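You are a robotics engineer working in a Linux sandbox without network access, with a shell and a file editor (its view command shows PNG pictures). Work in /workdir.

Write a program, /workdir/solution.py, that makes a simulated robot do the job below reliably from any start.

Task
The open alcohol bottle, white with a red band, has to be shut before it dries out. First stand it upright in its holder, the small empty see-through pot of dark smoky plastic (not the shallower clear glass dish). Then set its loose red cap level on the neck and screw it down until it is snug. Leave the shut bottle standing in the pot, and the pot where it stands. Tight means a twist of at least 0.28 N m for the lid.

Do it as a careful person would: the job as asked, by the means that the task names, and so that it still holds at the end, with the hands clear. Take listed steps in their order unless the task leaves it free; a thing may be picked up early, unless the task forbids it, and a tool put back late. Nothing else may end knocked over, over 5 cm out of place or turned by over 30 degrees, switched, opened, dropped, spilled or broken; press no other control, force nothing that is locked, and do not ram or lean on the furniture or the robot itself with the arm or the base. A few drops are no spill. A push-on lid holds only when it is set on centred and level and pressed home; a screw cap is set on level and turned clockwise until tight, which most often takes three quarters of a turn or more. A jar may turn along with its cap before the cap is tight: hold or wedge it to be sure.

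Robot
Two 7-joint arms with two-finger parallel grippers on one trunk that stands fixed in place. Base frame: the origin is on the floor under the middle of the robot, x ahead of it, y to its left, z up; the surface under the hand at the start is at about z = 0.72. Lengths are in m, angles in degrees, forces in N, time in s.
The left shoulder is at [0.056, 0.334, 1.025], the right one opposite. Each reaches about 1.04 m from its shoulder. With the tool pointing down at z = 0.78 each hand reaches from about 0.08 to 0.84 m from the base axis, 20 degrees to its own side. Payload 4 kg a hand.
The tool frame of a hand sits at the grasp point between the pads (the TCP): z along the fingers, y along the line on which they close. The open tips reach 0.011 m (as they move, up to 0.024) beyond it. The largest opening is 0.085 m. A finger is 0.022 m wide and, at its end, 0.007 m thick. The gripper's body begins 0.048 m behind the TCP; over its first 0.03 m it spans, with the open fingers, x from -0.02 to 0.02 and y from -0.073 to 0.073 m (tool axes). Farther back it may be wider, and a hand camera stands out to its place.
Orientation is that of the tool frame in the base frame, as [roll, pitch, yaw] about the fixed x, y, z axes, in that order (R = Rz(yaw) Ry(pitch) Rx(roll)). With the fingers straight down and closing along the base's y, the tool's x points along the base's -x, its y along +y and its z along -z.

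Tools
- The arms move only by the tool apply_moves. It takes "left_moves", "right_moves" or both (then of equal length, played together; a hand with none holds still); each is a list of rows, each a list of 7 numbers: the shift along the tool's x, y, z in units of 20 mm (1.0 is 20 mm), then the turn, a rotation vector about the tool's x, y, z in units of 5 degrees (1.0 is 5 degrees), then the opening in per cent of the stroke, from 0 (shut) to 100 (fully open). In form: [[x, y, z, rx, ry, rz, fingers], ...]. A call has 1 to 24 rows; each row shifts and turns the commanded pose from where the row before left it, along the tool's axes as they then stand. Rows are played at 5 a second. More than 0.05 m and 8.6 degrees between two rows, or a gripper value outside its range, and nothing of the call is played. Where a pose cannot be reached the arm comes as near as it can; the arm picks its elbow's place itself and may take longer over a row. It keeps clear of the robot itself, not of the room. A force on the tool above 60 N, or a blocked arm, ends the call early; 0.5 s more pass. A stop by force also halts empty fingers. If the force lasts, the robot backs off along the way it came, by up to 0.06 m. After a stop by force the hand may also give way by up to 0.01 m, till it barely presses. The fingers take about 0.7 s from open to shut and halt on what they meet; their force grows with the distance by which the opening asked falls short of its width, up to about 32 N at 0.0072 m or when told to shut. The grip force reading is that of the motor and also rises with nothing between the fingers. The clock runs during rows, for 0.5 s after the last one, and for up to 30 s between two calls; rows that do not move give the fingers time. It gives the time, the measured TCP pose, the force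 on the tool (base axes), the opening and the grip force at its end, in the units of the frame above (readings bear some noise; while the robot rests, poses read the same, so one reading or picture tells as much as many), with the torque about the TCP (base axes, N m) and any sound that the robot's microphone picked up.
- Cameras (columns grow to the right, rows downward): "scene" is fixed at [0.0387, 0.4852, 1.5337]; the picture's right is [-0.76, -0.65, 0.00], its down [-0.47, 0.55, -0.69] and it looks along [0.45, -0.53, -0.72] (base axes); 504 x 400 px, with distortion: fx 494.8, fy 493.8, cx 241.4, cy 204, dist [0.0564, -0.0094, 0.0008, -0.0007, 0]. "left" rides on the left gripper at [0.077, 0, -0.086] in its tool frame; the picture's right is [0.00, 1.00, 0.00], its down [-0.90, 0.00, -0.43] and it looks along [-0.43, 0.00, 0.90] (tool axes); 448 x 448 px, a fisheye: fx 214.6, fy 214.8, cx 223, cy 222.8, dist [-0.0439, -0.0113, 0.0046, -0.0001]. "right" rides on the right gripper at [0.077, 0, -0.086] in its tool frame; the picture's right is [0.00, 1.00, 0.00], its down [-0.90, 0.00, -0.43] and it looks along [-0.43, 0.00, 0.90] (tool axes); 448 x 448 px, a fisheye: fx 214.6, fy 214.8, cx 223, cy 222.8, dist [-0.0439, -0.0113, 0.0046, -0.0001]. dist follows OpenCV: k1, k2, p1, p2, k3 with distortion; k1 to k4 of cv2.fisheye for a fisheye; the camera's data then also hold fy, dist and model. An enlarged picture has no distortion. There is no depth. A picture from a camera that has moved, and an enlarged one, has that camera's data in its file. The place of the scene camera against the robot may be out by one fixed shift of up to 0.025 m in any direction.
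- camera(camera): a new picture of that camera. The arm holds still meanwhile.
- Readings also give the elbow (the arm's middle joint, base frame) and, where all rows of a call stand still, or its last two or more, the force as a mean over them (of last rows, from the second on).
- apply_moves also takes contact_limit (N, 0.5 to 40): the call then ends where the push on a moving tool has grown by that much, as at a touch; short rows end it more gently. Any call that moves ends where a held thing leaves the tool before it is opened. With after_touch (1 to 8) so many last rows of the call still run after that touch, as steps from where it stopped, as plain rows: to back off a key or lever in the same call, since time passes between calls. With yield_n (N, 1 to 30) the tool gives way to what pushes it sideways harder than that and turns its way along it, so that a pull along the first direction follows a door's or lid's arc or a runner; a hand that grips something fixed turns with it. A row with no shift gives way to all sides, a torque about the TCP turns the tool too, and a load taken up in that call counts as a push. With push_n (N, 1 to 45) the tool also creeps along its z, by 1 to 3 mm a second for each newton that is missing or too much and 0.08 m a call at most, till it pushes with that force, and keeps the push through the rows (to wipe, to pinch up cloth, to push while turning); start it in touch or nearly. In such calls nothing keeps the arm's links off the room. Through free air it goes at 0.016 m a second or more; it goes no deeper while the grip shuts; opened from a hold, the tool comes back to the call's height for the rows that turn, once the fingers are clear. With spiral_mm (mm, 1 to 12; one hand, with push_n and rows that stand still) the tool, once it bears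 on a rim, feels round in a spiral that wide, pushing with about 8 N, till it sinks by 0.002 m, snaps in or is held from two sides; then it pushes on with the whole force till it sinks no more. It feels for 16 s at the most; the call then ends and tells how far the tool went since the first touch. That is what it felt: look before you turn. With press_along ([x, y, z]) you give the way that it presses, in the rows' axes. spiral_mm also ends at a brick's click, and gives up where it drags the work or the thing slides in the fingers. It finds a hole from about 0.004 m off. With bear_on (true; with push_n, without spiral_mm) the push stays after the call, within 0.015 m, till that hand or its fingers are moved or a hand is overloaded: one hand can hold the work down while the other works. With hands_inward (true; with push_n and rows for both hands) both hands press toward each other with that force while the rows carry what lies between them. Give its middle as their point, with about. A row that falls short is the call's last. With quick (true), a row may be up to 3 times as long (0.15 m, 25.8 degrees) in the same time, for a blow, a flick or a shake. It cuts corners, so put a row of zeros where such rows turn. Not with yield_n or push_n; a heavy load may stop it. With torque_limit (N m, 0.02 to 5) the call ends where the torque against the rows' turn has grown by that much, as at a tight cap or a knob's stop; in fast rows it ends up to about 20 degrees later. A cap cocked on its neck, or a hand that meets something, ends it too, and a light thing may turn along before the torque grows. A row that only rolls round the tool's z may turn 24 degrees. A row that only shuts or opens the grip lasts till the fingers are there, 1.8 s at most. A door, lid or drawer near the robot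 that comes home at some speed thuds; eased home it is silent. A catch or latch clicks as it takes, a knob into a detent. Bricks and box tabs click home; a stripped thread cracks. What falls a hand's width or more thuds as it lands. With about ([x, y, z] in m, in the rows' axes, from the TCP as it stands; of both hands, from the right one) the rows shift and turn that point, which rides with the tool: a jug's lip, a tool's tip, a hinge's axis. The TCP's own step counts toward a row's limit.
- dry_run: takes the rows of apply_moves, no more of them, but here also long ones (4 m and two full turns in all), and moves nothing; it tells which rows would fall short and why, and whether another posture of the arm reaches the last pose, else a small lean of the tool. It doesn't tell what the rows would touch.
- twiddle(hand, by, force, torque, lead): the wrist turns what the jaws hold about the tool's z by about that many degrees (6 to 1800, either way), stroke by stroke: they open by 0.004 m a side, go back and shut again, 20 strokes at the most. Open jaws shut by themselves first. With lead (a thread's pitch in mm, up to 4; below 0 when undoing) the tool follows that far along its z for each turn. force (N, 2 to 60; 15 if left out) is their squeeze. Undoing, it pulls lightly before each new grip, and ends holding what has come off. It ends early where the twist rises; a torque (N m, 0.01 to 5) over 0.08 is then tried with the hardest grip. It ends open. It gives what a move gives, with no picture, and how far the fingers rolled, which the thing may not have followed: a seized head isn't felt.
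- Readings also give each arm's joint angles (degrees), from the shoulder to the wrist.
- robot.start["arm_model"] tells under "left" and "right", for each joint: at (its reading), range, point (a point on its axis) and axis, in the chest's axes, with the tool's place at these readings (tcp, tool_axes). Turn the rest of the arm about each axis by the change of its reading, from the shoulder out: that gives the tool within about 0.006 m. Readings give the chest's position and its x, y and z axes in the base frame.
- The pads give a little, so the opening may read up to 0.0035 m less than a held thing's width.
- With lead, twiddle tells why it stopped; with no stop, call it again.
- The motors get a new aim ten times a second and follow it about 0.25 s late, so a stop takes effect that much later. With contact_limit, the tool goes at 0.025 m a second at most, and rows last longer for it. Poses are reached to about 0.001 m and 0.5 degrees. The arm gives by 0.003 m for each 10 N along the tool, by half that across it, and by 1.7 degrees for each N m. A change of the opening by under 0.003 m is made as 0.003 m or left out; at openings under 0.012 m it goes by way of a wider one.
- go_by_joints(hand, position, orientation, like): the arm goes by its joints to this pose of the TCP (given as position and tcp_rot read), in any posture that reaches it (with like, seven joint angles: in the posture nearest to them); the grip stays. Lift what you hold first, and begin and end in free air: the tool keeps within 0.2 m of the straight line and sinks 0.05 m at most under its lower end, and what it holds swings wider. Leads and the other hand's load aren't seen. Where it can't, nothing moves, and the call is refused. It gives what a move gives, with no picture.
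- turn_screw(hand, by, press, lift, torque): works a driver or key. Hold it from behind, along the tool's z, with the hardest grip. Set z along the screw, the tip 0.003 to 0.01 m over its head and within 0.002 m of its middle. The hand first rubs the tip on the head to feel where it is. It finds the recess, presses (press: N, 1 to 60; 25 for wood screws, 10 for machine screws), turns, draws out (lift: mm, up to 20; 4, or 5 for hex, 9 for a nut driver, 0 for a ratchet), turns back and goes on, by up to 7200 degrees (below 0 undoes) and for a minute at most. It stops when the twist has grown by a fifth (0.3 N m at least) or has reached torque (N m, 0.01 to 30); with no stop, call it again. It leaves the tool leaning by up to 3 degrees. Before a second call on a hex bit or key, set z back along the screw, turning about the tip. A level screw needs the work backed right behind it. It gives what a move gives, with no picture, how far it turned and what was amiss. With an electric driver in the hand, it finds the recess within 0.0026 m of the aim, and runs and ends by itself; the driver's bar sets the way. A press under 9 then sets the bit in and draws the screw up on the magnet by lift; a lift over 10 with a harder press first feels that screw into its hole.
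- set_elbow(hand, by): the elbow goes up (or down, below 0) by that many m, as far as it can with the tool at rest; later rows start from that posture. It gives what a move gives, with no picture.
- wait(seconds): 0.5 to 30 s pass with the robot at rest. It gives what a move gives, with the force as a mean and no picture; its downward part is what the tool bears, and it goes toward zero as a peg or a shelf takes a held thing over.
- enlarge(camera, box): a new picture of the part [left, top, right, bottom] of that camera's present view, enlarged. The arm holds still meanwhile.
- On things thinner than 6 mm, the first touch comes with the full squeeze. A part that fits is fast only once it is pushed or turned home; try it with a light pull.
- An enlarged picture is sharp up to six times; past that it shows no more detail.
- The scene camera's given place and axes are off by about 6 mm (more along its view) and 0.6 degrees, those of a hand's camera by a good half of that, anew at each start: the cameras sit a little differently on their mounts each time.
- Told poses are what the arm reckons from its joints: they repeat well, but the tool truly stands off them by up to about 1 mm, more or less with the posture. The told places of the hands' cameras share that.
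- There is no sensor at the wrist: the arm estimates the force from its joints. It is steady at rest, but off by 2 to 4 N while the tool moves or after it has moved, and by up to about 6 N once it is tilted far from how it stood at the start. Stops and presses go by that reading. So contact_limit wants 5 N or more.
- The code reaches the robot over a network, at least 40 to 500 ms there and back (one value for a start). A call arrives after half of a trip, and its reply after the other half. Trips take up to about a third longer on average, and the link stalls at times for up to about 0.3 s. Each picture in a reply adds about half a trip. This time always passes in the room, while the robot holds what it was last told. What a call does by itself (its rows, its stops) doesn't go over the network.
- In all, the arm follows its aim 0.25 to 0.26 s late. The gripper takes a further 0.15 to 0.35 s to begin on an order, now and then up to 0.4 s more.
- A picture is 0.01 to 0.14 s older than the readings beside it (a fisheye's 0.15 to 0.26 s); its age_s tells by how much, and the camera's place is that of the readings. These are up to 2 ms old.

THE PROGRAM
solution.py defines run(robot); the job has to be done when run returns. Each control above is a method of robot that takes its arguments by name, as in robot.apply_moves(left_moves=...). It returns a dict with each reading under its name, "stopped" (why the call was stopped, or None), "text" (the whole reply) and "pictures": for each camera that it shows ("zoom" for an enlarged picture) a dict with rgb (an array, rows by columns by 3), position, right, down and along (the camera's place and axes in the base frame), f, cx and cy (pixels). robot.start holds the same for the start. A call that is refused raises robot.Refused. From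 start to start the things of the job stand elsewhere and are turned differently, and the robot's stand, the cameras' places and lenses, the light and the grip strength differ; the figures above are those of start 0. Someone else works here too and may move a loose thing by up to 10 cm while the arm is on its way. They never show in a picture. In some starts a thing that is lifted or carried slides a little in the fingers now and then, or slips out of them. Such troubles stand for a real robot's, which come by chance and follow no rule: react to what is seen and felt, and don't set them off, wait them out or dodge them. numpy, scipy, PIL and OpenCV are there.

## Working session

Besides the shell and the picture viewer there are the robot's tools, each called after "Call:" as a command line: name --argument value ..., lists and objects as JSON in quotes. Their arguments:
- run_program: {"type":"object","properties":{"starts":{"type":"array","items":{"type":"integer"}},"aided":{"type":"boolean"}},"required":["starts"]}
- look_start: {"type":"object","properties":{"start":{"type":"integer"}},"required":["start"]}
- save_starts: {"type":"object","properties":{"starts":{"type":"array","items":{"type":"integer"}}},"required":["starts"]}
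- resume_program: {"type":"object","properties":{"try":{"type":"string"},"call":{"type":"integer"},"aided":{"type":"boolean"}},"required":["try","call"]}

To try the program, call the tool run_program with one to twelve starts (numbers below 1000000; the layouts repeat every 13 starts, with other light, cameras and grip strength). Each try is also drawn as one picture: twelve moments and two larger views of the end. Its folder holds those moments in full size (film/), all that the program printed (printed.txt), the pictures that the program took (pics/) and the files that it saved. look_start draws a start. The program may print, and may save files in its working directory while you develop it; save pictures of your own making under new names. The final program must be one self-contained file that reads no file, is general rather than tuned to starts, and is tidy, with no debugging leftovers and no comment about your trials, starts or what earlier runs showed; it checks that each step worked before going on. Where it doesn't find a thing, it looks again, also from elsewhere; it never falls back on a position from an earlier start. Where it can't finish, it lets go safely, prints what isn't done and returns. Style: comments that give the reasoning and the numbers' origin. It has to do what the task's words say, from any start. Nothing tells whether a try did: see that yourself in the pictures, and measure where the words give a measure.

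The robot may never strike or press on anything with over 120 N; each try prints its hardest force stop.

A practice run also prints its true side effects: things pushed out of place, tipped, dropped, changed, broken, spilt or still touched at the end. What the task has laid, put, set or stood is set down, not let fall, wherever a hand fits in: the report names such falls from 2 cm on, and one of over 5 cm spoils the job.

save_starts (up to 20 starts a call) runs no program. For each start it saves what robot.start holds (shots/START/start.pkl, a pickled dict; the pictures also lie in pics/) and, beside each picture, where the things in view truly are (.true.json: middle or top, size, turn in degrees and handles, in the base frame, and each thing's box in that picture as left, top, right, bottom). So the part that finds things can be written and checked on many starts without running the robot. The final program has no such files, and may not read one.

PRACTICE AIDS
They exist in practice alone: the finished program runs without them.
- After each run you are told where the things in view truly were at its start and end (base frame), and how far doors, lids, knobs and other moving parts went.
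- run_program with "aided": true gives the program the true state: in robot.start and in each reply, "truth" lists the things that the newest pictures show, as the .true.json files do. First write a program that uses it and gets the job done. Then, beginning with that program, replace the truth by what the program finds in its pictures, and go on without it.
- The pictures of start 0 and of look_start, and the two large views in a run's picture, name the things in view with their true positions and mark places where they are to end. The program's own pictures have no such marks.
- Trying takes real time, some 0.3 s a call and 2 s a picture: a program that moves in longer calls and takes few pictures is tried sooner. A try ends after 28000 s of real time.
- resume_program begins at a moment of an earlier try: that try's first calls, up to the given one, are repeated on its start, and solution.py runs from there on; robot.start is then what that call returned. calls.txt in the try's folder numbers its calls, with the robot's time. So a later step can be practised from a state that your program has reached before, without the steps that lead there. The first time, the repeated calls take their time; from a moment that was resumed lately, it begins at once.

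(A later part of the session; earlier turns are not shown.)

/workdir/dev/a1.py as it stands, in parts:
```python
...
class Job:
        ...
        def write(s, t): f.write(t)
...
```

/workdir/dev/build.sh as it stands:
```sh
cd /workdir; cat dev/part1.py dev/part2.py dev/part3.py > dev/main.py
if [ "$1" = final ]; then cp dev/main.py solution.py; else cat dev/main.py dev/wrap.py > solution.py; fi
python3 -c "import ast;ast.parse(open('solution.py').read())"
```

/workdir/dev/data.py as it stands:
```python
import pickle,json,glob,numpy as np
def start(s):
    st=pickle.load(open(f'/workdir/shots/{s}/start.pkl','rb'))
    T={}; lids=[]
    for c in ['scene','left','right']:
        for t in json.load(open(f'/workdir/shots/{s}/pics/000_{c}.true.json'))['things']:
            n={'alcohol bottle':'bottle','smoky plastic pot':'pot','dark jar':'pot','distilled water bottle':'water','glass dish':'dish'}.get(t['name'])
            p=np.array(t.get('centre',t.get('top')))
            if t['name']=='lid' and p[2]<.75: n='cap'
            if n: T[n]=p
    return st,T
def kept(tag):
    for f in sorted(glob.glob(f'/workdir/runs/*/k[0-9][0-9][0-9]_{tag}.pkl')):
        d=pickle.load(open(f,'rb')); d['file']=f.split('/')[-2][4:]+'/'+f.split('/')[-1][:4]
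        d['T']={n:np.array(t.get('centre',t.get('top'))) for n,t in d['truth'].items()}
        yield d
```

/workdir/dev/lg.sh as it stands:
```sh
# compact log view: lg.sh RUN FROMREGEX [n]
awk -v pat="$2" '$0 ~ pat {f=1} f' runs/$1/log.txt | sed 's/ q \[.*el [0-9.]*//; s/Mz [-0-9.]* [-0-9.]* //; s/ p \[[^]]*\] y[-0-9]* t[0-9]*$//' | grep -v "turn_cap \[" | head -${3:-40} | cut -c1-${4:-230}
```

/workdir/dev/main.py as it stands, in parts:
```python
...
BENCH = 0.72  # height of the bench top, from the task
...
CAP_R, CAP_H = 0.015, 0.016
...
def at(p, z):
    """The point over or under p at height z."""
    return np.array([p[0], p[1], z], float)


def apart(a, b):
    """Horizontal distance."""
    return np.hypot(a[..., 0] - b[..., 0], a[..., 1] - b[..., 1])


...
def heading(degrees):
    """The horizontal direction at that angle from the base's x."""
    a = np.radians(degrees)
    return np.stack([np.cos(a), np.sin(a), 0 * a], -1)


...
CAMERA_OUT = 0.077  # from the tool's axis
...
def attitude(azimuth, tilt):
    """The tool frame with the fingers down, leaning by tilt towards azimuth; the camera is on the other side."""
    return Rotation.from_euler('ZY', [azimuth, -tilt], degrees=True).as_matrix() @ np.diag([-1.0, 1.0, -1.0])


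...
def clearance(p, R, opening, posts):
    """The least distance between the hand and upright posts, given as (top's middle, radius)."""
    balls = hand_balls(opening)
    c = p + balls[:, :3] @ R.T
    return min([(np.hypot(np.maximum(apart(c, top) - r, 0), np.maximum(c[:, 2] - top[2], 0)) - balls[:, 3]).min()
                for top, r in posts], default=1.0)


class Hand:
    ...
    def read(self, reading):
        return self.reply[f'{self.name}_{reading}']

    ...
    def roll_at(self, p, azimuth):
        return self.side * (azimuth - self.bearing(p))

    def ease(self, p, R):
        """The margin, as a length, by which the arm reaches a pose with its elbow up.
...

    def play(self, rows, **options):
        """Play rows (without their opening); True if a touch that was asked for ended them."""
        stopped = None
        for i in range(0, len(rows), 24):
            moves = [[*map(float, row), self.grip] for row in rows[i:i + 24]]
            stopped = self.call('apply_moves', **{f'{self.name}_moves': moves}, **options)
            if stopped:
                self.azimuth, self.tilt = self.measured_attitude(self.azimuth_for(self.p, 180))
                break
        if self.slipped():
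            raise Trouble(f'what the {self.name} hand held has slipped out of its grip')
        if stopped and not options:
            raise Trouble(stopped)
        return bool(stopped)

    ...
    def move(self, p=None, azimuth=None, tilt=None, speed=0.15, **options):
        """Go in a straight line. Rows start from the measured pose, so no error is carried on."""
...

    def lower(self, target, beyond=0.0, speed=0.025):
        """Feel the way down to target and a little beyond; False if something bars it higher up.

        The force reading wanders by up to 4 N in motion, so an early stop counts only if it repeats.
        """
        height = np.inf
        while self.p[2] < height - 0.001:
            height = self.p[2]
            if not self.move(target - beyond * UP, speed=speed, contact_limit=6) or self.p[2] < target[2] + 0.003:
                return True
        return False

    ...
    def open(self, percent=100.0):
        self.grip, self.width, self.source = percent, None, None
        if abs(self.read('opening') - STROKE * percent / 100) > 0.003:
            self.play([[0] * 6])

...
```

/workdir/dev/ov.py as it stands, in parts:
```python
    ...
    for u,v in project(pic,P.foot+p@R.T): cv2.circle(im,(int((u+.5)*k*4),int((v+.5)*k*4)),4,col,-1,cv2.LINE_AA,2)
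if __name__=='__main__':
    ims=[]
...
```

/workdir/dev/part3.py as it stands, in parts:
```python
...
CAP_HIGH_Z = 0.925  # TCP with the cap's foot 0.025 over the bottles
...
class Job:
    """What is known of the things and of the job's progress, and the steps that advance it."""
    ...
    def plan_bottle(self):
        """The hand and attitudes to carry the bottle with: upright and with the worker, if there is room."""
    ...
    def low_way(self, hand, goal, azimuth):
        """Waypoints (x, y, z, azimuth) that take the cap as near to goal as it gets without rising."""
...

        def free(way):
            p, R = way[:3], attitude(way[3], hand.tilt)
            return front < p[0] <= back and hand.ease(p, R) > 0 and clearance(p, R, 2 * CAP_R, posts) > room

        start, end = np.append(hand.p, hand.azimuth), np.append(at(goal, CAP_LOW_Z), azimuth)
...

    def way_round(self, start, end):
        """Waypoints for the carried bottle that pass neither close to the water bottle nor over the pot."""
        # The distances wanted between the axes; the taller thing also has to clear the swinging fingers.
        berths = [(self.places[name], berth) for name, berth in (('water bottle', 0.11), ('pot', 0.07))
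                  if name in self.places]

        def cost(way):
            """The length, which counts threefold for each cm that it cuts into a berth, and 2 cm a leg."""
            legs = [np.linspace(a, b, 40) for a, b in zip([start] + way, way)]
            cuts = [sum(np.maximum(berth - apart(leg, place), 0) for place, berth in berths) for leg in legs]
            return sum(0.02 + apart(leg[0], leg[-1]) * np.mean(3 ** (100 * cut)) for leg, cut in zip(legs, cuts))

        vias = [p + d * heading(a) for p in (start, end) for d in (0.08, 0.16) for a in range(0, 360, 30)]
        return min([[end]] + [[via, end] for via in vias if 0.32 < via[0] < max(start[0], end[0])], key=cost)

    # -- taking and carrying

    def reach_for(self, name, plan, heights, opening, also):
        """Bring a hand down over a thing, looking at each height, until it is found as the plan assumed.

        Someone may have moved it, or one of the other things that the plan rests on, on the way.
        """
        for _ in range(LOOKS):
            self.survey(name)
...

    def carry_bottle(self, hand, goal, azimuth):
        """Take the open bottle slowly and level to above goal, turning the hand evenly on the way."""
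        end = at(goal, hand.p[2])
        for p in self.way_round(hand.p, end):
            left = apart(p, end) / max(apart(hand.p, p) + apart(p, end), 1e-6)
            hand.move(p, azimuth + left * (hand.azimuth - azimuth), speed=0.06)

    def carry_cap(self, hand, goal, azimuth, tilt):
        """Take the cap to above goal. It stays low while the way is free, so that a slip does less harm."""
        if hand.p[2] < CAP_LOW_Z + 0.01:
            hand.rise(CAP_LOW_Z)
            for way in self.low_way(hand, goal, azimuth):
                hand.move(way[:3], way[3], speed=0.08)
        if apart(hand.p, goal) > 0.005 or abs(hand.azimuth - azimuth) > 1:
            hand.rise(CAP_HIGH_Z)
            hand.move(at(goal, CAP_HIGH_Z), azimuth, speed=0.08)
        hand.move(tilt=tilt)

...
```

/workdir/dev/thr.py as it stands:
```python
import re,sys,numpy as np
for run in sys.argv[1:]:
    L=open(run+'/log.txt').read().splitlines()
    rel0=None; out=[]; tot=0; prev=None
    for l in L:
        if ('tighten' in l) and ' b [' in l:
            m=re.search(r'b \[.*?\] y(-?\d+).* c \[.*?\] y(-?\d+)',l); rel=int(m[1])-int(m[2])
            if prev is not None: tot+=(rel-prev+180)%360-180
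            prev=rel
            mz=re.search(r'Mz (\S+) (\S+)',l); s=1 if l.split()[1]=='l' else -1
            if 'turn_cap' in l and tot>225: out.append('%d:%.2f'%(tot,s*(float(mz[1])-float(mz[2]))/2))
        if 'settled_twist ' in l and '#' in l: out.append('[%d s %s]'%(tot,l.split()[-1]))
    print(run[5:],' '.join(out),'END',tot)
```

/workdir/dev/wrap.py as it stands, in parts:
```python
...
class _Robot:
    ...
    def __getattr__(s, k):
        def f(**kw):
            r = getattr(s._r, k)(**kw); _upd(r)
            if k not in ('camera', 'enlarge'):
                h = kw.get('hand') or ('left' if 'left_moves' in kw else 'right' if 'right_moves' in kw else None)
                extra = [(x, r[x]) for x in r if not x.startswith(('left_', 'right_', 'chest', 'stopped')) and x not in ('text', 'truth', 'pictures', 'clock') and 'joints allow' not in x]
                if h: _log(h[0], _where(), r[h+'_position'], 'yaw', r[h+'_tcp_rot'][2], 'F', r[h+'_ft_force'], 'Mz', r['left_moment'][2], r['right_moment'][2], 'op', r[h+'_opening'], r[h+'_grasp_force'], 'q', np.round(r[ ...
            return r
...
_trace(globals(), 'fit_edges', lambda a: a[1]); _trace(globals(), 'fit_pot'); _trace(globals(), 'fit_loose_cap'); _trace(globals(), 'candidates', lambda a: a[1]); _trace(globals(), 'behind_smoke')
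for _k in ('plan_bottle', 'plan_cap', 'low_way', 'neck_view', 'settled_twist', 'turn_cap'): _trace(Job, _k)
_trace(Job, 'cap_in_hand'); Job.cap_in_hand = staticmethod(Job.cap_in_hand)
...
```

Call:
run_program --starts '[5,32,40,10,12,38]' --aided true

```text
start 5: the program ran to its end; ended at 326 s after 207 calls; force stops 0; side effects: none; picture: runs/028_start5/film.png
truly, at the start (base frame, m): alcohol bottle middle [0.383, -0.092, 0.794], turned -144.0 degrees; dark jar top [0.476, 0.381, 0.724], turned 80.0 degrees; lid middle [0.598, -0.115, 0.863], turned -90.0 degrees; board scrubbing brush middle [0.602, 0.205, 0.728], turned 90.0 degrees; glass dish middle [0.632, 0.035, 0.737], turned 90.0 degrees; yellow power board middle [0.686, 0.272, 0.753], turned 96.0 degrees; smoky plastic pot middle [0.476, 0.381, 0.745], turned 80.0 degrees; distilled water bottle middle [0.598, -0.115, 0.794], turned -90.0 degrees; lid middle [0.47, -0.12, 0.728], turned 90.0 degrees; wire clip jaw middle [0.772, 0.085, 0.726], turned to -0.0 degrees (shut 0.0, open 26.0); flux paste box middle [0.794, 0.201, 0.735], turned 138.0 degrees; blue tape roll middle [0.764, 0.336, 0.735], turned 90.0 degrees; red parts tray middle [0.613, -0.245, 0.729], turned 90.0 degrees; disc thermostat middle [0.588, -0.355, 0.729], turned 90.0 degrees; dusting brush middle [0.859, 0.285, 0.793], turned -107.0 degrees; blue spare relay middle [0.64, -0.355, 0.732], turned 90.0 degrees
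truly, at the end (base frame, m): alcohol bottle middle [0.476, 0.38, 0.798], turned 172.0 degrees; lid middle [0.476, 0.38, 0.867], turned 166.0 degrees; smoky plastic pot middle [0.476, 0.381, 0.745], turned 80.0 degrees; yellow power board middle [0.686, 0.272, 0.753], turned 96.0 degrees; pink knob middle [0.57, 0.6, 0.728], turned 90.0 degrees; board scrubbing brush middle [0.602, 0.205, 0.728], turned 90.0 degrees; scorched short fuse middle [0.658, 0.208, 0.728], turned 96.0 degrees; blue tape roll middle [0.764, 0.336, 0.735], turned 90.0 degrees; open tin of tip tinner middle [0.675, 0.59, 0.726], turned 90.0 degrees; pink knob middle [0.57, 0.64, 0.728], turned 90.0 degrees; cellulose tip sponge middle [0.76, 0.545, 0.731]; steel sponge dish middle [0.76, 0.545, 0.728], turned 90.0 degrees; soldering iron middle [0.722, 0.655, 0.765], turned -180.0 degrees; dusting brush middle [0.859, 0.285, 0.793], turned -107.0 degrees; rectifier diode middle [0.577, -0.482, 0.726], turned 90.0 degrees; iron stand middle [0.715, 0.655, 0.752], turned 90.0 degrees
truly, parts that move: wire clip jaw turns from 0 (shut) to 26 (open) degrees: -0 at the start, -0 to -0 on the way, -0 at the end; temperature dial turns from -120 (shut) to 120 (open) degrees: -120 at the start, -120 to -120 on the way, -120 at the end; soldering station switch turns from -11 (shut) to 11 (open) degrees: -11 at the start, -11 to -11 on the way, -11 at the end
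Setback: what the left hand held has slipped out of its grip.
The cap is tight, at a twist of about 0.37 N m.
Done: the shut bottle stands in its pot.

start 32: the program ran to its end; ended at 272 s after 180 calls; force stops 0; side effects: none; picture: runs/028_start32/film.png
truly, at the start (base frame, m): alcohol bottle middle [0.326, 0.116, 0.794], turned -99.0 degrees; dark jar top [0.458, 0.198, 0.724], turned 21.0 degrees; lid middle [0.528, -0.115, 0.863], turned -90.0 degrees; distilled water bottle middle [0.528, -0.115, 0.794], turned -90.0 degrees; lid middle [0.42, -0.12, 0.728], turned 90.0 degrees; red parts tray middle [0.543, -0.245, 0.729], turned 90.0 degrees; glass dish middle [0.582, 0.035, 0.737], turned 90.0 degrees; smoky plastic pot middle [0.458, 0.198, 0.745], turned 21.0 degrees; transistor packet middle [0.791, -0.046, 0.752], turned 110.0 degrees; blue spare relay middle [0.571, -0.355, 0.732], turned 90.0 degrees; disc thermostat middle [0.518, -0.355, 0.729], turned 90.0 degrees; yellow power board middle [0.636, 0.272, 0.753], turned 97.0 degrees; white parts tub middle [0.787, -0.046, 0.75], turned 90.0 degrees; board scrubbing brush middle [0.552, 0.205, 0.728], turned 90.0 degrees; black plastic bracket middle [0.793, -0.134, 0.733], turned 94.0 degrees; wire clip jaw middle [0.722, 0.085, 0.726], turned to -0.0 degrees (shut 0.0, open 26.0)
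truly, at the end (base frame, m): alcohol bottle middle [0.458, 0.197, 0.798], turned -85.0 degrees; lid middle [0.458, 0.197, 0.867], turned 175.0 degrees; smoky plastic pot middle [0.458, 0.198, 0.745], turned 21.0 degrees; board scrubbing brush middle [0.552, 0.205, 0.728], turned 90.0 degrees; lid middle [0.528, -0.115, 0.863], turned -90.0 degrees; glass dish middle [0.582, 0.035, 0.737], turned 90.0 degrees; distilled water bottle middle [0.528, -0.115, 0.794], turned -90.0 degrees; yellow power board middle [0.636, 0.272, 0.753], turned 97.0 degrees; cement resistor middle [0.535, -0.482, 0.728], turned 90.0 degrees; grey AA cell middle [0.51, -0.418, 0.731], turned 90.0 degrees; wire clip jaw middle [0.722, 0.085, 0.726], turned to -0.0 degrees (shut 0.0, open 26.0); brown ceramic fuse middle [0.562, -0.49, 0.727], turned 90.0 degrees; green wire clip middle [0.722, 0.085, 0.723], turned 60.0 degrees; blue AA cell middle [0.538, -0.418, 0.731], turned 90.0 degrees; white ceramic fuse middle [0.582, -0.49, 0.727], turned 90.0 degrees; flux paste box middle [0.744, 0.201, 0.735], turned 138.0 degrees
truly, parts that move: wire clip jaw turns from 0 (shut) to 26 (open) degrees: -0 at the start, -0 to -0 on the way, -0 at the end; sixth board button slides from 0 (shut) to 1 (open) mm: -0 at the start, -0 to -0 on the way, -0 at the end
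The cap is tight, at a twist of about 0.38 N m.
Done: the shut bottle stands in its pot.

start 40: the program ran to its end; ended at 700 s after 418 calls; force stops 0; side effects: none; picture: runs/028_start40/film.png
truly, at the start (base frame, m): alcohol bottle middle [0.547, 0.075, 0.794], turned -26.0 degrees; dark jar top [0.397, 0.134, 0.724], turned -156.0 degrees; lid middle [0.568, -0.065, 0.863], turned -90.0 degrees; distilled water bottle middle [0.568, -0.065, 0.794], turned -90.0 degrees; red parts tray middle [0.583, -0.195, 0.729], turned 90.0 degrees; lid middle [0.47, -0.07, 0.728], turned 90.0 degrees; disc thermostat middle [0.558, -0.305, 0.729], turned 90.0 degrees; blue spare relay middle [0.611, -0.305, 0.732], turned 90.0 degrees; grey AA cell middle [0.55, -0.368, 0.731], turned 90.0 degrees; smoky plastic pot middle [0.397, 0.134, 0.745], turned -156.0 degrees; blue AA cell middle [0.578, -0.368, 0.731], turned 90.0 degrees; board scrubbing brush middle [0.602, 0.255, 0.728], turned 90.0 degrees; grey parts tray middle [0.583, -0.37, 0.729], turned 90.0 degrees; nine volt battery middle [0.615, -0.368, 0.733], turned 90.0 degrees; scorched short fuse middle [0.658, 0.258, 0.728], turned 97.0 degrees; yellow power board middle [0.686, 0.322, 0.753], turned 97.0 degrees
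truly, at the end (base frame, m): alcohol bottle middle [0.549, 0.064, 0.794], turned -24.0 degrees; dark jar top [0.397, 0.134, 0.724], turned -156.0 degrees; lid middle [0.568, -0.065, 0.863], turned -90.0 degrees; distilled water bottle middle [0.568, -0.065, 0.794], turned -90.0 degrees; glass dish middle [0.632, 0.085, 0.737], turned 90.0 degrees; smoky plastic pot middle [0.397, 0.134, 0.745], turned -156.0 degrees; lid middle [0.47, -0.07, 0.728], turned 90.0 degrees; board scrubbing brush middle [0.602, 0.255, 0.728], turned 90.0 degrees; scorched short fuse middle [0.658, 0.258, 0.728], turned 97.0 degrees; wire clip jaw middle [0.772, 0.135, 0.726], turned to -0.0 degrees (shut 0.0, open 26.0); green wire clip middle [0.772, 0.135, 0.723], turned 60.0 degrees; red parts tray middle [0.583, -0.195, 0.729], turned 90.0 degrees; transistor packet middle [0.822, 0.004, 0.734], turned -90.0 degrees; transistor packet middle [0.841, 0.004, 0.752], turned 110.0 degrees; white parts tub middle [0.837, 0.004, 0.75], turned 90.0 degrees; yellow power board middle [0.686, 0.322, 0.753], turned 97.0 degrees
truly, parts that move: wire clip jaw turns from 0 (shut) to 26 (open) degrees: -0 at the start, -0 to -0 on the way, -0 at the end
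Setback: what the right hand held has slipped out of its grip.
Setback: the right arm fell short of a pose.
Setback: the right arm fell short of a pose.
Setback: the right arm fell short of a pose.
Setback: what the right hand held has slipped out of its grip.
Setback: what the right hand held has slipped out of its grip.
Setback: what the right hand held has slipped out of its grip.
Setback: what the right hand held has slipped out of its grip.
Setback: the right arm fell short of a pose.
Setback: the right arm fell short of a pose.
Setback: the right arm fell short of a pose.
Setback: the right arm fell short of a pose.
Not done: standing the bottle in the pot, setting the cap on, screwing the cap tight.

start 10: the program ran to its end; ended at 293 s after 183 calls; force stops 0; side effects: none; picture: runs/028_start10/film.png
truly, at the start (base frame, m): alcohol bottle middle [0.441, 0.131, 0.794], turned -131.0 degrees; dark jar top [0.412, 0.433, 0.724], turned -28.0 degrees; lid middle [0.549, -0.065, 0.863], turned -90.0 degrees; distilled water bottle middle [0.549, -0.065, 0.794], turned -90.0 degrees; lid middle [0.47, -0.07, 0.728], turned 90.0 degrees; smoky plastic pot middle [0.412, 0.433, 0.745], turned -28.0 degrees; red parts tray middle [0.564, -0.195, 0.729], turned 90.0 degrees; glass dish middle [0.632, 0.085, 0.737], turned 90.0 degrees; disc thermostat middle [0.539, -0.305, 0.729], turned 90.0 degrees; pink knob middle [0.57, 0.65, 0.728], turned 90.0 degrees
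truly, at the end (base frame, m): alcohol bottle middle [0.413, 0.435, 0.798], turned -89.0 degrees; dark jar top [0.412, 0.434, 0.724], turned -29.0 degrees; lid middle [0.413, 0.435, 0.867], turned -129.0 degrees; smoky plastic pot middle [0.412, 0.434, 0.745], turned -29.0 degrees; board scrubbing brush middle [0.602, 0.255, 0.728], turned 90.0 degrees; yellow power board middle [0.686, 0.322, 0.753], turned 97.0 degrees; scorched short fuse middle [0.658, 0.258, 0.728], turned 97.0 degrees; rectifier diode middle [0.528, -0.432, 0.726], turned 90.0 degrees; cement resistor middle [0.556, -0.432, 0.728], turned 90.0 degrees; pink knob middle [0.57, 0.65, 0.728], turned 90.0 degrees; brown ceramic fuse middle [0.583, -0.44, 0.727], turned 90.0 degrees; grey AA cell middle [0.531, -0.368, 0.731], turned 90.0 degrees; blue tape roll middle [0.763, 0.386, 0.735], turned 90.0 degrees; white ceramic fuse middle [0.603, -0.44, 0.727], turned 90.0 degrees; blue AA cell middle [0.559, -0.368, 0.731], turned 90.0 degrees; pink knob middle [0.57, 0.69, 0.728], turned 90.0 degrees
truly, parts that move: wire clip jaw turns from 0 (shut) to 26 (open) degrees: -0 at the start, -0 to -0 on the way, -0 at the end; temperature dial turns from -120 (shut) to 120 (open) degrees: -120 at the start, -120 to -120 on the way, -120 at the end; soldering station switch turns from -11 (shut) to 11 (open) degrees: -11 at the start, -11 to -11 on the way, -11 at the end
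The cap is tight, at a twist of about 0.51 N m.
Done: the shut bottle stands in its pot.

start 12: the program ran to its end; ended at 227 s after 179 calls; force stops 0; side effects: none; picture: runs/028_start12/film.png
truly, at the start (base frame, m): alcohol bottle middle [0.51, 0.044, 0.794], turned -55.0 degrees; dark jar top [0.45, 0.277, 0.724], turned 127.0 degrees; lid middle [0.635, -0.106, 0.863], turned -90.0 degrees; smoky plastic pot middle [0.45, 0.277, 0.745], turned 127.0 degrees; distilled water bottle middle [0.635, -0.106, 0.794], turned -90.0 degrees; lid middle [0.47, -0.17, 0.728], turned 90.0 degrees; board scrubbing brush middle [0.602, 0.155, 0.728], turned 90.0 degrees; yellow power board middle [0.686, 0.222, 0.753], turned 96.0 degrees; scorched short fuse middle [0.658, 0.158, 0.728], turned 96.0 degrees; glass dish middle [0.632, -0.015, 0.737], turned 90.0 degrees; blue tape roll middle [0.764, 0.286, 0.735], turned 90.0 degrees; red parts tray middle [0.65, -0.236, 0.729], turned 90.0 degrees; flux paste box middle [0.794, 0.151, 0.735], turned 138.0 degrees; pink knob middle [0.57, 0.55, 0.728], turned 90.0 degrees; dusting brush middle [0.859, 0.235, 0.793], turned -107.0 degrees; disc thermostat middle [0.625, -0.346, 0.729], turned 90.0 degrees
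truly, at the end (base frame, m): alcohol bottle middle [0.449, 0.277, 0.798], turned -165.0 degrees; lid middle [0.449, 0.277, 0.867], turned 179.0 degrees; smoky plastic pot middle [0.45, 0.277, 0.745], turned 127.0 degrees; board scrubbing brush middle [0.602, 0.155, 0.728], turned 90.0 degrees; scorched short fuse middle [0.658, 0.158, 0.728], turned 96.0 degrees; yellow power board middle [0.686, 0.222, 0.753], turned 96.0 degrees; lid middle [0.635, -0.106, 0.863], turned -90.0 degrees; glass dish middle [0.632, -0.015, 0.737], turned 90.0 degrees; blue tape roll middle [0.764, 0.286, 0.735], turned 90.0 degrees; rectifier diode middle [0.614, -0.473, 0.726], turned 90.0 degrees; distilled water bottle middle [0.635, -0.106, 0.794], turned -90.0 degrees; cement resistor middle [0.642, -0.473, 0.728], turned 90.0 degrees; flux paste box middle [0.794, 0.151, 0.735], turned 138.0 degrees; grey AA cell middle [0.617, -0.409, 0.731], turned 90.0 degrees; pink knob middle [0.57, 0.55, 0.728], turned 90.0 degrees
truly, parts that move: wire clip jaw turns from 0 (shut) to 26 (open) degrees: -0 at the start, -0 to -0 on the way, -0 at the end; temperature dial turns from -120 (shut) to 120 (open) degrees: -120 at the start, -120 to -120 on the way, -120 at the end
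The cap is tight, at a twist of about 0.58 N m.
Done: the shut bottle stands in its pot.

start 38: the program ran to its end; ended at 313 s after 249 calls; force stops 0; side effects: none; picture: runs/028_start38/film.png
truly, at the start (base frame, m): alcohol bottle middle [0.51, 0.044, 0.794], turned -55.0 degrees; dark jar top [0.45, 0.277, 0.724], turned 127.0 degrees; lid middle [0.635, -0.106, 0.863], turned -90.0 degrees; distilled water bottle middle [0.635, -0.106, 0.794], turned -90.0 degrees; lid middle [0.47, -0.17, 0.728], turned 90.0 degrees; glass dish middle [0.632, -0.015, 0.737], turned 90.0 degrees; red parts tray middle [0.65, -0.236, 0.729], turned 90.0 degrees; smoky plastic pot middle [0.45, 0.277, 0.745], turned 127.0 degrees; disc thermostat middle [0.625, -0.346, 0.729], turned 90.0 degrees; board scrubbing brush middle [0.602, 0.155, 0.728], turned 90.0 degrees; yellow power board middle [0.686, 0.222, 0.753], turned 97.0 degrees; blue spare relay middle [0.678, -0.346, 0.732], turned 90.0 degrees; scorched short fuse middle [0.658, 0.158, 0.728], turned 97.0 degrees; grey AA cell middle [0.617, -0.409, 0.731], turned 90.0 degrees; blue AA cell middle [0.645, -0.409, 0.731], turned 90.0 degrees; grey parts tray middle [0.65, -0.411, 0.729], turned 90.0 degrees
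truly, at the end (base frame, m): alcohol bottle middle [0.448, 0.276, 0.798], turned -164.0 degrees; lid middle [0.448, 0.276, 0.867], turned 147.0 degrees; smoky plastic pot middle [0.449, 0.277, 0.745], turned 127.0 degrees; yellow power board middle [0.686, 0.222, 0.753], turned 97.0 degrees; board scrubbing brush middle [0.602, 0.155, 0.728], turned 90.0 degrees; scorched short fuse middle [0.658, 0.158, 0.728], turned 97.0 degrees; blue tape roll middle [0.763, 0.286, 0.735], turned 90.0 degrees; pink knob middle [0.57, 0.55, 0.728], turned 90.0 degrees; flux paste box middle [0.794, 0.151, 0.735], turned 138.0 degrees; open tin of tip tinner middle [0.675, 0.54, 0.726], turned 90.0 degrees; glass dish middle [0.632, -0.015, 0.737], turned 90.0 degrees; pink knob middle [0.57, 0.59, 0.728], turned 90.0 degrees; cellulose tip sponge middle [0.76, 0.495, 0.731]; lid middle [0.635, -0.106, 0.863], turned -90.0 degrees; rectifier diode middle [0.614, -0.473, 0.726], turned 90.0 degrees; steel sponge dish middle [0.76, 0.495, 0.728], turned 90.0 degrees
truly, parts that move: wire clip jaw turns from 0 (shut) to 26 (open) degrees: -0 at the start, -0 to -0 on the way, -0 at the end; temperature dial turns from -120 (shut) to 120 (open) degrees: -120 at the start, -120 to -120 on the way, -120 at the end
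Setback: what the left hand held has slipped out of its grip.
The cap is tight, at a twist of about 0.77 N m.
Done: the shut bottle stands in its pot.
```

```bash
cd /workdir; grep -B2 "TROUBLE" runs/028_start40/log.txt | grep -v "^--" | sed 's/Mz [-0-9.]* [-0-9.]* //; s/ c \[.*//; s/ F \[[^]]*\]//; s/stand_bottle>//' | cut -c1-270; grep "plan_bottle" runs/028_start40/log.txt | cut -c1-120 | uniq -f3; python3 dev/thr.py runs/028_start{5,32,10,12,38}
```

```text
  47.4 r take_up>take>shut_on [0.5491, 0.0747, 0.823] yaw 175.0 op 0.0499 27.7 q [53, 50, 15, 75, 0, 46, 131] el 1.29   b [0.547, 0.075, 0.794] y-26 t0
  48.8 r take_up>move [0.5491, 0.0743, 0.8612] yaw 175.0 op 0.0314 16.5 q [52, 47, 15, 73, 0, 51, 131] el 1.31 STOP stopped in row 6 (right hand): the held thing left the tool; the commanded   b [0.547, 0.074, 0.794] y-22 t0
  48.8    !!! TROUBLE ('what the right hand held has slipped out of its grip',)
  91.9 r take_up>rise>move [0.5496, 0.0731, 0.892] yaw 144.9 op 0.0486 29.0 q [55, 50, 19, 60, 0, 68, 102] el 1.29   b [0.548, 0.074, 0.862] y-21 t0
  98.1 r take_up>carry_bottle>move [0.5027, 0.1428, 0.8895] yaw 66.1 op 0.0486 28.8 q [51, 76, 94, 2, -88, 117, 19] el 1.12  [('right hand out of reach, approached as far as the arm can', 'row 12 (row 12: joint 4, 6 at its end (1 is at the shoulder); short by 0.005 m an
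  98.1    !!! TROUBLE ('the right arm fell short of a pose',)
 158.2    # fit_edges bottle p046 [547.8, 74.1, 783.2] lean 0.3
 164.7 r take_up>carry_bottle>move [0.5041, 0.1411, 0.8882] yaw 69.8 op 0.0486 29.1 q [51, 76, 87, 2, -80, 117, 23] el 1.12  [('right hand out of reach, approached as far as the arm can', 'row 12 (row 12: joint 4, 6 at its end (1 is at the shoulder); short by 0.008 m an
 164.7    !!! TROUBLE ('the right arm fell short of a pose',)
 213.5 r take_up>rise>move [0.549, 0.0724, 0.8952] yaw 145.1 op 0.0486 28.0 q [55, 50, 19, 60, 0, 68, 102] el 1.29   b [0.548, 0.073, 0.862] y-20 t1
 216.3 r take_up>carry_bottle>move [0.5094, 0.1345, 0.8944] yaw 76.5 op 0.0486 28.7 q [50, 75, 24, 3, -16, 115, 31] el 1.13  [('right hand out of reach, approached as far as the arm can', 'row 11 (row 11: joint 4, 6 at its end (1 is at the shoulder); short by 0.008 m an
 216.3    !!! TROUBLE ('the right arm fell short of a pose',)
 268.8 r take_up>take>shut_on [0.5499, 0.0712, 0.8238] yaw 144.8 op 0.0486 29.7 q [55, 55, 20, 65, -2, 59, 101] el 1.27   b [0.549, 0.072, 0.794] y-20 t0
 270.2 r take_up>move [0.55, 0.0714, 0.8613] yaw 144.7 op 0.04 0.0 q [55, 52, 20, 63, -1, 63, 102] el 1.28 STOP stopped in row 6 (right hand): the held thing left the tool; the commanded   b [0.548, 0.071, 0.794] y-20 t0
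 270.2    !!! TROUBLE ('what the right hand held has slipped out of its grip',)
 358.1 r take_up>take>shut_on [0.5485, 0.0724, 0.8231] yaw 145.0 op 0.0486 28.3 q [54, 54, 17, 65, 1, 59, 100] el 1.27   b [0.549, 0.072, 0.794] y-20 t0
 360.1 r take_up>move [0.5495, 0.0729, 0.8665] yaw 145.0 op 0.0253 29.7 q [55, 51, 18, 63, 1, 64, 101] el 1.29 STOP stopped in row 6 (right hand): the held thing left the tool; the commanded   b [0.552, 0.07, 0.794] y-28 t1
 360.1    !!! TROUBLE ('what the right hand held has slipped out of its grip',)
 399.0 r take_up>take>shut_on [0.5509, 0.0688, 0.8224] yaw 144.8 op 0.0499 27.8 q [56, 55, 20, 65, -2, 59, 102] el 1.26   b [0.55, 0.069, 0.794] y-28 t0
 400.5 r take_up>move [0.5514, 0.0684, 0.8622] yaw 144.8 op 0.0304 15.6 q [55, 52, 20, 63, -1, 64, 102] el 1.28 STOP stopped in row 6 (right hand): the held thing left the tool; the commanded   b [0.55, 0.069, 0.794] y-25 t0
 400.5    !!! TROUBLE ('what the right hand held has slipped out of its grip',)
 446.6 r take_up>take>shut_on [0.5508, 0.0644, 0.824] yaw 144.3 op 0.0499 27.7 q [55, 54, 20, 66, -2, 58, 102] el 1.27   b [0.548, 0.067, 0.794] y-27 t0
 448.6 r take_up>move [0.5506, 0.0645, 0.8844] yaw 144.3 op 0.0269 2.0 q [56, 50, 22, 63, -2, 66, 103] el 1.29 STOP stopped in row 9 (right hand): the held thing left the tool; the commanded   b [0.548, 0.067, 0.794] y-25 t0
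 448.6    !!! TROUBLE ('what the right hand held has slipped out of its grip',)
 509.8 r take_up>rise>move [0.5486, 0.0656, 0.892] yaw 144.6 op 0.0496 28.1 q [56, 50, 22, 62, -2, 67, 104] el 1.29   b [0.547, 0.067, 0.862] y-25 t0
 515.0 r take_up>carry_bottle>move [0.5072, 0.134, 0.8916] yaw 70.2 op 0.0486 26.0 q [50, 76, 72, 2, -65, 117, 24] el 1.12  [('right hand out of reach, approached as far as the arm can', 'row 12 (row 12: joint 4, 6 at its end (1 is at the shoulder); short by 0.008 m and
 515.0    !!! TROUBLE ('the right arm fell short of a pose',)
 562.6    # fit_edges bottle p174 [549.0, 64.7, 783.7] lean 0.9
 568.2 r take_up>carry_bottle>move [0.5045, 0.1349, 0.8881] yaw 66.8 op 0.0486 28.5 q [50, 76, 75, 2, -69, 117, 21] el 1.12  [('right hand out of reach, approached as far as the arm can', 'row 12 (row 12: joint 4, 6 at its end (1 is at the shoulder); short by 0.005 m an
 568.2    !!! TROUBLE ('the right arm fell short of a pose',)
 626.5    # fit_edges bottle p190 [549.1, 61.4, 783.7] lean 0.3
 631.9 r take_up>carry_bottle>move [0.5065, 0.1328, 0.8895] yaw 68.5 op 0.0486 29.0 q [50, 76, 74, 2, -68, 117, 23] el 1.12  [('right hand out of reach, approached as far as the arm can', 'row 12 (row 12: joint 4, 6 at its end (1 is at the shoulder); short by 0.008 m an
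 631.9    !!! TROUBLE ('the right arm fell short of a pose',)
 681.2 r take_up>rise>move [0.5482, 0.0628, 0.8927] yaw 159.5 op 0.0506 28.4 q [54, 46, 18, 69, 0, 60, 117] el 1.31   b [0.548, 0.063, 0.862] y-21 t0
 684.5 r take_up>carry_bottle>move [0.5066, 0.135, 0.8922] yaw 76.2 op 0.0506 28.1 q [50, 75, 28, 3, -20, 115, 30] el 1.13  [('right hand out of reach, approached as far as the arm can', 'row 13 (row 13: joint 4, 6 at its end (1 is at the shoulder); short by 0.007 m and
 684.5    !!! TROUBLE ('the right arm fell short of a pose',)
   0.0    # plan_bottle  p004 (0.0377, right, 15, -4.5507, -260.3718, None, None)
  23.6    # plan_bottle  p010 (0.0377, right, 15, -4.8865, -260.3718, None, None)
  66.7    # plan_bottle  p020 (0.0376, right, 15, -34.9428, -260.5699, None, None)
 129.3    # plan_bottle  p038 (0.0356, right, 15, -34.9122, -260.5843, None, None)
 188.9    # plan_bottle  p054 (0.0377, right, 15, -34.8268, -260.5506, None, None)
 245.3    # plan_bottle  p072 (0.0370, right, 15, -35.2801, -260.5720, None, None)
 336.7    # plan_bottle  p102 (0.0350, right, 15, -34.9404, -260.8988, None, None)
 377.9    # plan_bottle  p118 (0.0378, right, 15, -35.3083, -260.8802, None, None)
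 421.5    # plan_bottle  p134 (0.0364, right, 15, -35.5836, -260.8987, None, None)
 485.0    # plan_bottle  p150 (0.0344, right, 15, -35.2094, -260.9322, None, None)
 539.0    # plan_bottle  p166 (0.0378, right, 15, -35.4554, -260.8792, None, None)
 598.2    # plan_bottle  p182 (0.0358, right, 15, -35.8548, -260.8418, None, None)
 656.8    # plan_bottle  p200 (0.0377, right, 15, -20.4310, -260.5330, None, None)
028_start5 [0 s -0.2100] 228:-0.13 236:-0.14 244:-0.06 251:-0.04 258:0.23 262:0.24 266:0.29 270:0.23 270:0.24 270:0.26 [270 s 0.2067] [270 s -0.1600] END 270
028_start32 [-1 s 0.1067] 231:0.03 239:0.01 247:0.21 255:0.30 257:0.38 261:0.51 265:0.50 269:0.54 269:0.36 [269 s 0.3650] [269 s -0.0150] END 269
028_start10 [0 s -0.2433] 231:-0.01 239:-0.02 247:0.01 255:0.26 258:0.15 261:0.29 264:0.30 266:0.39 270:0.37 [270 s 0.3517] [270 s -0.1567] END 270
028_start12 [0 s 0.1617] 232:0.10 240:0.08 248:0.27 256:0.41 258:0.57 262:0.58 266:0.62 270:0.59 270:0.73 [270 s 0.7133] [270 s 0.1317] END 270
028_start38 [0 s -0.1967] 232:-0.06 240:-0.20 247:-0.10 254:0.10 258:0.17 262:0.26 266:0.35 270:0.34 270:0.55 [270 s 0.5200] [270 s -0.2517] END 270
```

```bash
cd /workdir; cat > dev/ed.py <<'E'
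def edit(path, pairs):
    s=open(path).read()
    for old,new in pairs:
        if isinstance(old,tuple):
            i=s.index(old[0]); j=s.index(old[1],i) if old[1] else len(s); s=s[:i]+new+s[j:]
        else:
            assert s.count(old)==1,(s.count(old),old); s=s.replace(old,new)
    open(path,'w').write(s)
E
python3 - <<'E'
import sys; sys.path.insert(0,'dev')
from ed import edit
edit('dev/part2.py',[
("""    def play(self, rows, **options):
""",'''    def reaches(self, waypoint):
        """Whether the arm, at its present tilt, reaches (x, y, z, azimuth) with some margin in every joint."""
        p, azimuth = waypoint[:3], waypoint[3]
        return self.ease(p, attitude(azimuth, self.tilt)) > 0.005 and 20 < self.roll_at(p, azimuth) < 340

    def play(self, rows, **options):
'''),
])
edit('dev/part3.py',[
("""        def free(way):
            p, R = way[:3], attitude(way[3], hand.tilt)
            return front < p[0] <= back and hand.ease(p, R) > 0 and clearance(p, R, 2 * CAP_R, posts) > room
""","""        def free(waypoint):
            p, R = waypoint[:3], attitude(waypoint[3], hand.tilt)
            return front < p[0] <= back and hand.reaches(waypoint) and clearance(p, R, 2 * CAP_R, posts) > room
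"""),
(("    def way_round(self, start, end):","    # -- taking and carrying"),'''    def level_way(self, hand, goal, azimuth, berths):
        """Waypoints (x, y, z, azimuth) to above goal at the hand's height, with the arm in reach all along.

        berths gives, for the things to be passed, the distance that is wanted from their axes.
        """
        start, end = np.append(hand.p, hand.azimuth), np.append(at(goal, hand.p[2]), azimuth)

        def legs(way):
            return [np.linspace(a, b, 40) for a, b in zip([start] + way, way)]

        def cost(leg):
            """2 cm for the halt, and the length, which counts threefold for each cm that it cuts into a berth."""
            cut = sum(np.maximum(berths[name] - apart(leg, self.places[name]), 0)
                      for name in berths if name in self.places)
            return 0.02 + apart(leg[0], leg[-1]) * np.mean(3 ** (100 * cut))

        # Detours keep between the bench's edge and the taller things at its back. A tilted hand may
        # be in reach at both ends and yet not halfway round, so it may also do its turning on one leg.
        vias = [p[:3] + d * heading(a) for p in (start, end) for d in (0.08, 0.16) for a in range(0, 360, 30)]
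        vias = [start[:3], end[:3]] + [via for via in vias if 0.32 < via[0] < max(start[0], end[0])]
        ways = [[end]] + [[np.append(via, hand.azimuth + share * (azimuth - hand.azimuth)), end]
                          for via in vias for share in (0.5, 0, 1)]
        ways.sort(key=lambda way: sum(map(cost, legs(way))))
        return next((way for way in ways if all(map(hand.reaches, np.vstack(legs(way))))), ways[0])

'''),
(("    def carry_bottle(self, hand, goal, azimuth):","    def carry_cap("),'''    def carry_bottle(self, hand, goal, azimuth):
        """Take the open bottle slowly to above goal: not over the pot, and wide of the water bottle."""
        # The taller of the two also has to clear the fingers as they swing round.
        hand.follow(self.level_way(hand, goal, azimuth, {'pot': 0.07, 'water bottle': 0.11}), speed=0.06)

'''),
("""            for way in self.low_way(hand, goal, azimuth):
                hand.move(way[:3], way[3], speed=0.08)
""","""            hand.follow(self.low_way(hand, goal, azimuth), speed=0.08)
"""),
("""            hand.move(at(goal, CAP_HIGH_Z), azimuth, speed=0.08)
""","""            hand.follow(self.level_way(hand, goal, azimuth, {}), speed=0.08)
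"""),
])
edit('dev/part2.py',[
("""    def lower(self, target, beyond=0.0, speed=0.025):
""","""    def follow(self, waypoints, speed):
        for waypoint in waypoints:
            self.move(waypoint[:3], waypoint[3], speed=speed)

    def lower(self, target, beyond=0.0, speed=0.025):
"""),
])
edit('dev/wrap.py',[("'low_way', ","'low_way', 'level_way', ")])
E
sh dev/build.sh; cat > dev/p9.py <<'E'
import sys,time; sys.path.insert(0,'dev')
from data import start
exec(open('dev/main.py').read())
class Rb: pass
def put(h,p,az,tilt):
    h.reply=dict(h.reply); h.reply[h.name+'_position']=p; h.azimuth,h.tilt=az,tilt
    h.reply[h.name+'_tcp_rot']=Rotation.from_matrix(attitude(az,tilt)).as_euler('xyz',degrees=True)
def path(h,w): return np.vstack([np.linspace(u,v,50) for u,v in zip([np.append(h.p,h.azimuth)]+w,w)])
rng=np.random.default_rng(0)
if __name__=='__main__':
  for s in range(13):
    st,T=start(s); r=Rb(); r.start=st; J=Job(r); seen=set(); out=[]
    for J.setbacks in range(4):
        J.places={n:at(T[k],BENCH)+rng.normal(0,.003,3)*[1,1,0] for n,k in (('bottle','bottle'),('pot','pot'),('water bottle','water'))}
        c=J.plan_bottle(); h=c.hand
        put(h,at(T['bottle'],.8895),c.take,c.tilt); t=time.time()
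        w=J.level_way(h,J.places['pot']+CAMERA_OUT*heading(c.leave),c.leave,{'pot':.07,'water bottle':.11}); t=time.time()-t; P=path(h,w)
        out.append('%s%d m%d turn%d L%d pot%d wat%d len%d ease%d'%(h.name[0],c.tilt,c.margin*1e3,c.leave-c.take,len(w),apart(P,J.places['pot']).min()*1e3,apart(P,J.places['water bottle']).min()*1e3,1e3*np.linalg.norm(np.diff(P[:,:2],axis=0),axis=1).sum(),1e3*min(h.ease(p[:3],attitude(p[3],c.tilt)) for p in P)))
    print(s,' | '.join(out))
  h=J.hands[1]; print(h.ease(np.array([0.5027, 0.1428, 0.8895]),attitude(-114,15)))
E
python3 dev/p9.py
```

```text
0 r0 m41 turn-18 L1 pot66 wat126 len196 ease111 | r0 m41 turn-183 L1 pot77 wat251 len97 ease134 | r0 m41 turn-93 L1 pot77 wat240 len99 ease134 | r0 m41 turn11 L1 pot66 wat129 len194 ease111
1 r15 m37 turn-256 L2 pot27 wat139 len212 ease9 | r15 m37 turn-226 L2 pot27 wat141 len236 ease19 | r15 m35 turn-226 L2 pot29 wat144 len233 ease20 | r15 m37 turn-226 L2 pot27 wat140 len237 ease19
2 l30 m34 turn104 L2 pot76 wat180 len619 ease6 | l30 m34 turn-134 L2 pot76 wat182 len622 ease68 | l30 m33 turn0 L1 pot76 wat171 len428 ease69 | l30 m35 turn0 L1 pot76 wat167 len424 ease68
3 l0 m41 turn35 L1 pot77 wat148 len216 ease97 | l0 m41 turn-69 L2 pot75 wat141 len409 ease51 | l0 m41 turn109 L1 pot77 wat144 len212 ease96 | l0 m41 turn4 L1 pot77 wat145 len219 ease95
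4 r0 m41 turn-2 L1 pot77 wat254 len122 ease106 | r0 m41 turn102 L1 pot77 wat252 len124 ease106 | r0 m41 turn-77 L1 pot77 wat257 len124 ease106 | r0 m41 turn27 L1 pot77 wat262 len125 ease106
5 l0 m41 turn59 L2 pot76 wat214 len530 ease70 | l0 m41 turn-45 L2 pot76 wat221 len531 ease73 | l0 m41 turn133 L1 pot77 wat218 len410 ease90 | l0 m41 turn30 L2 pot76 wat218 len537 ease70
6 l0 m41 turn21 L1 pot74 wat304 len166 ease85 | l0 m41 turn-85 L1 pot65 wat301 len177 ease85 | l0 m41 turn94 L1 pot65 wat310 len172 ease85 | l0 m41 turn-9 L1 pot65 wat304 len185 ease85
7 l0 m38 turn1 L1 pot74 wat119 len297 ease97 | l0 m38 turn-72 L1 pot74 wat127 len301 ease96 | l0 m38 turn105 L1 pot74 wat126 len298 ease95 | l0 m38 turn1 L1 pot74 wat127 len298 ease96
8 r0 m41 turn12 L1 pot76 wat142 len107 ease115 | r0 m41 turn117 L1 pot76 wat141 len100 ease116 | r0 m41 turn-62 L1 pot75 wat149 len103 ease115 | r0 m41 turn43 L1 pot76 wat148 len106 ease115
9 l0 m41 turn72 L2 pot65 wat94 len408 ease89 | l0 m41 turn-108 L2 pot50 wat87 len433 ease58 | l0 m39 turn-108 L2 pot65 wat96 len407 ease89 | l0 m37 turn57 L2 pot76 wat92 len232 ease95
10 l0 m41 turn42 L1 pot77 wat225 len224 ease87 | l0 m41 turn-61 L2 pot58 wat220 len436 ease66 | l0 m41 turn118 L1 pot77 wat223 len224 ease86 | l0 m41 turn13 L1 pot76 wat221 len225 ease88
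11 r15 m37 turn-42 L1 pot77 wat102 len171 ease76 | r15 m37 turn197 L1 pot77 wat112 len173 ease70 | r0 m38 turn-58 L1 pot76 wat104 len170 ease59 | r15 m37 turn-43 L1 pot77 wat103 len175 ease77
12 l0 m41 turn23 L1 pot77 wat196 len181 ease94 | l0 m41 turn189 L1 pot77 wat194 len187 ease94 | l0 m41 turn99 L1 pot77 wat190 len185 ease93 | l0 m41 turn-4 L2 pot67 wat197 len392 ease47
-0.03568920679629917
```

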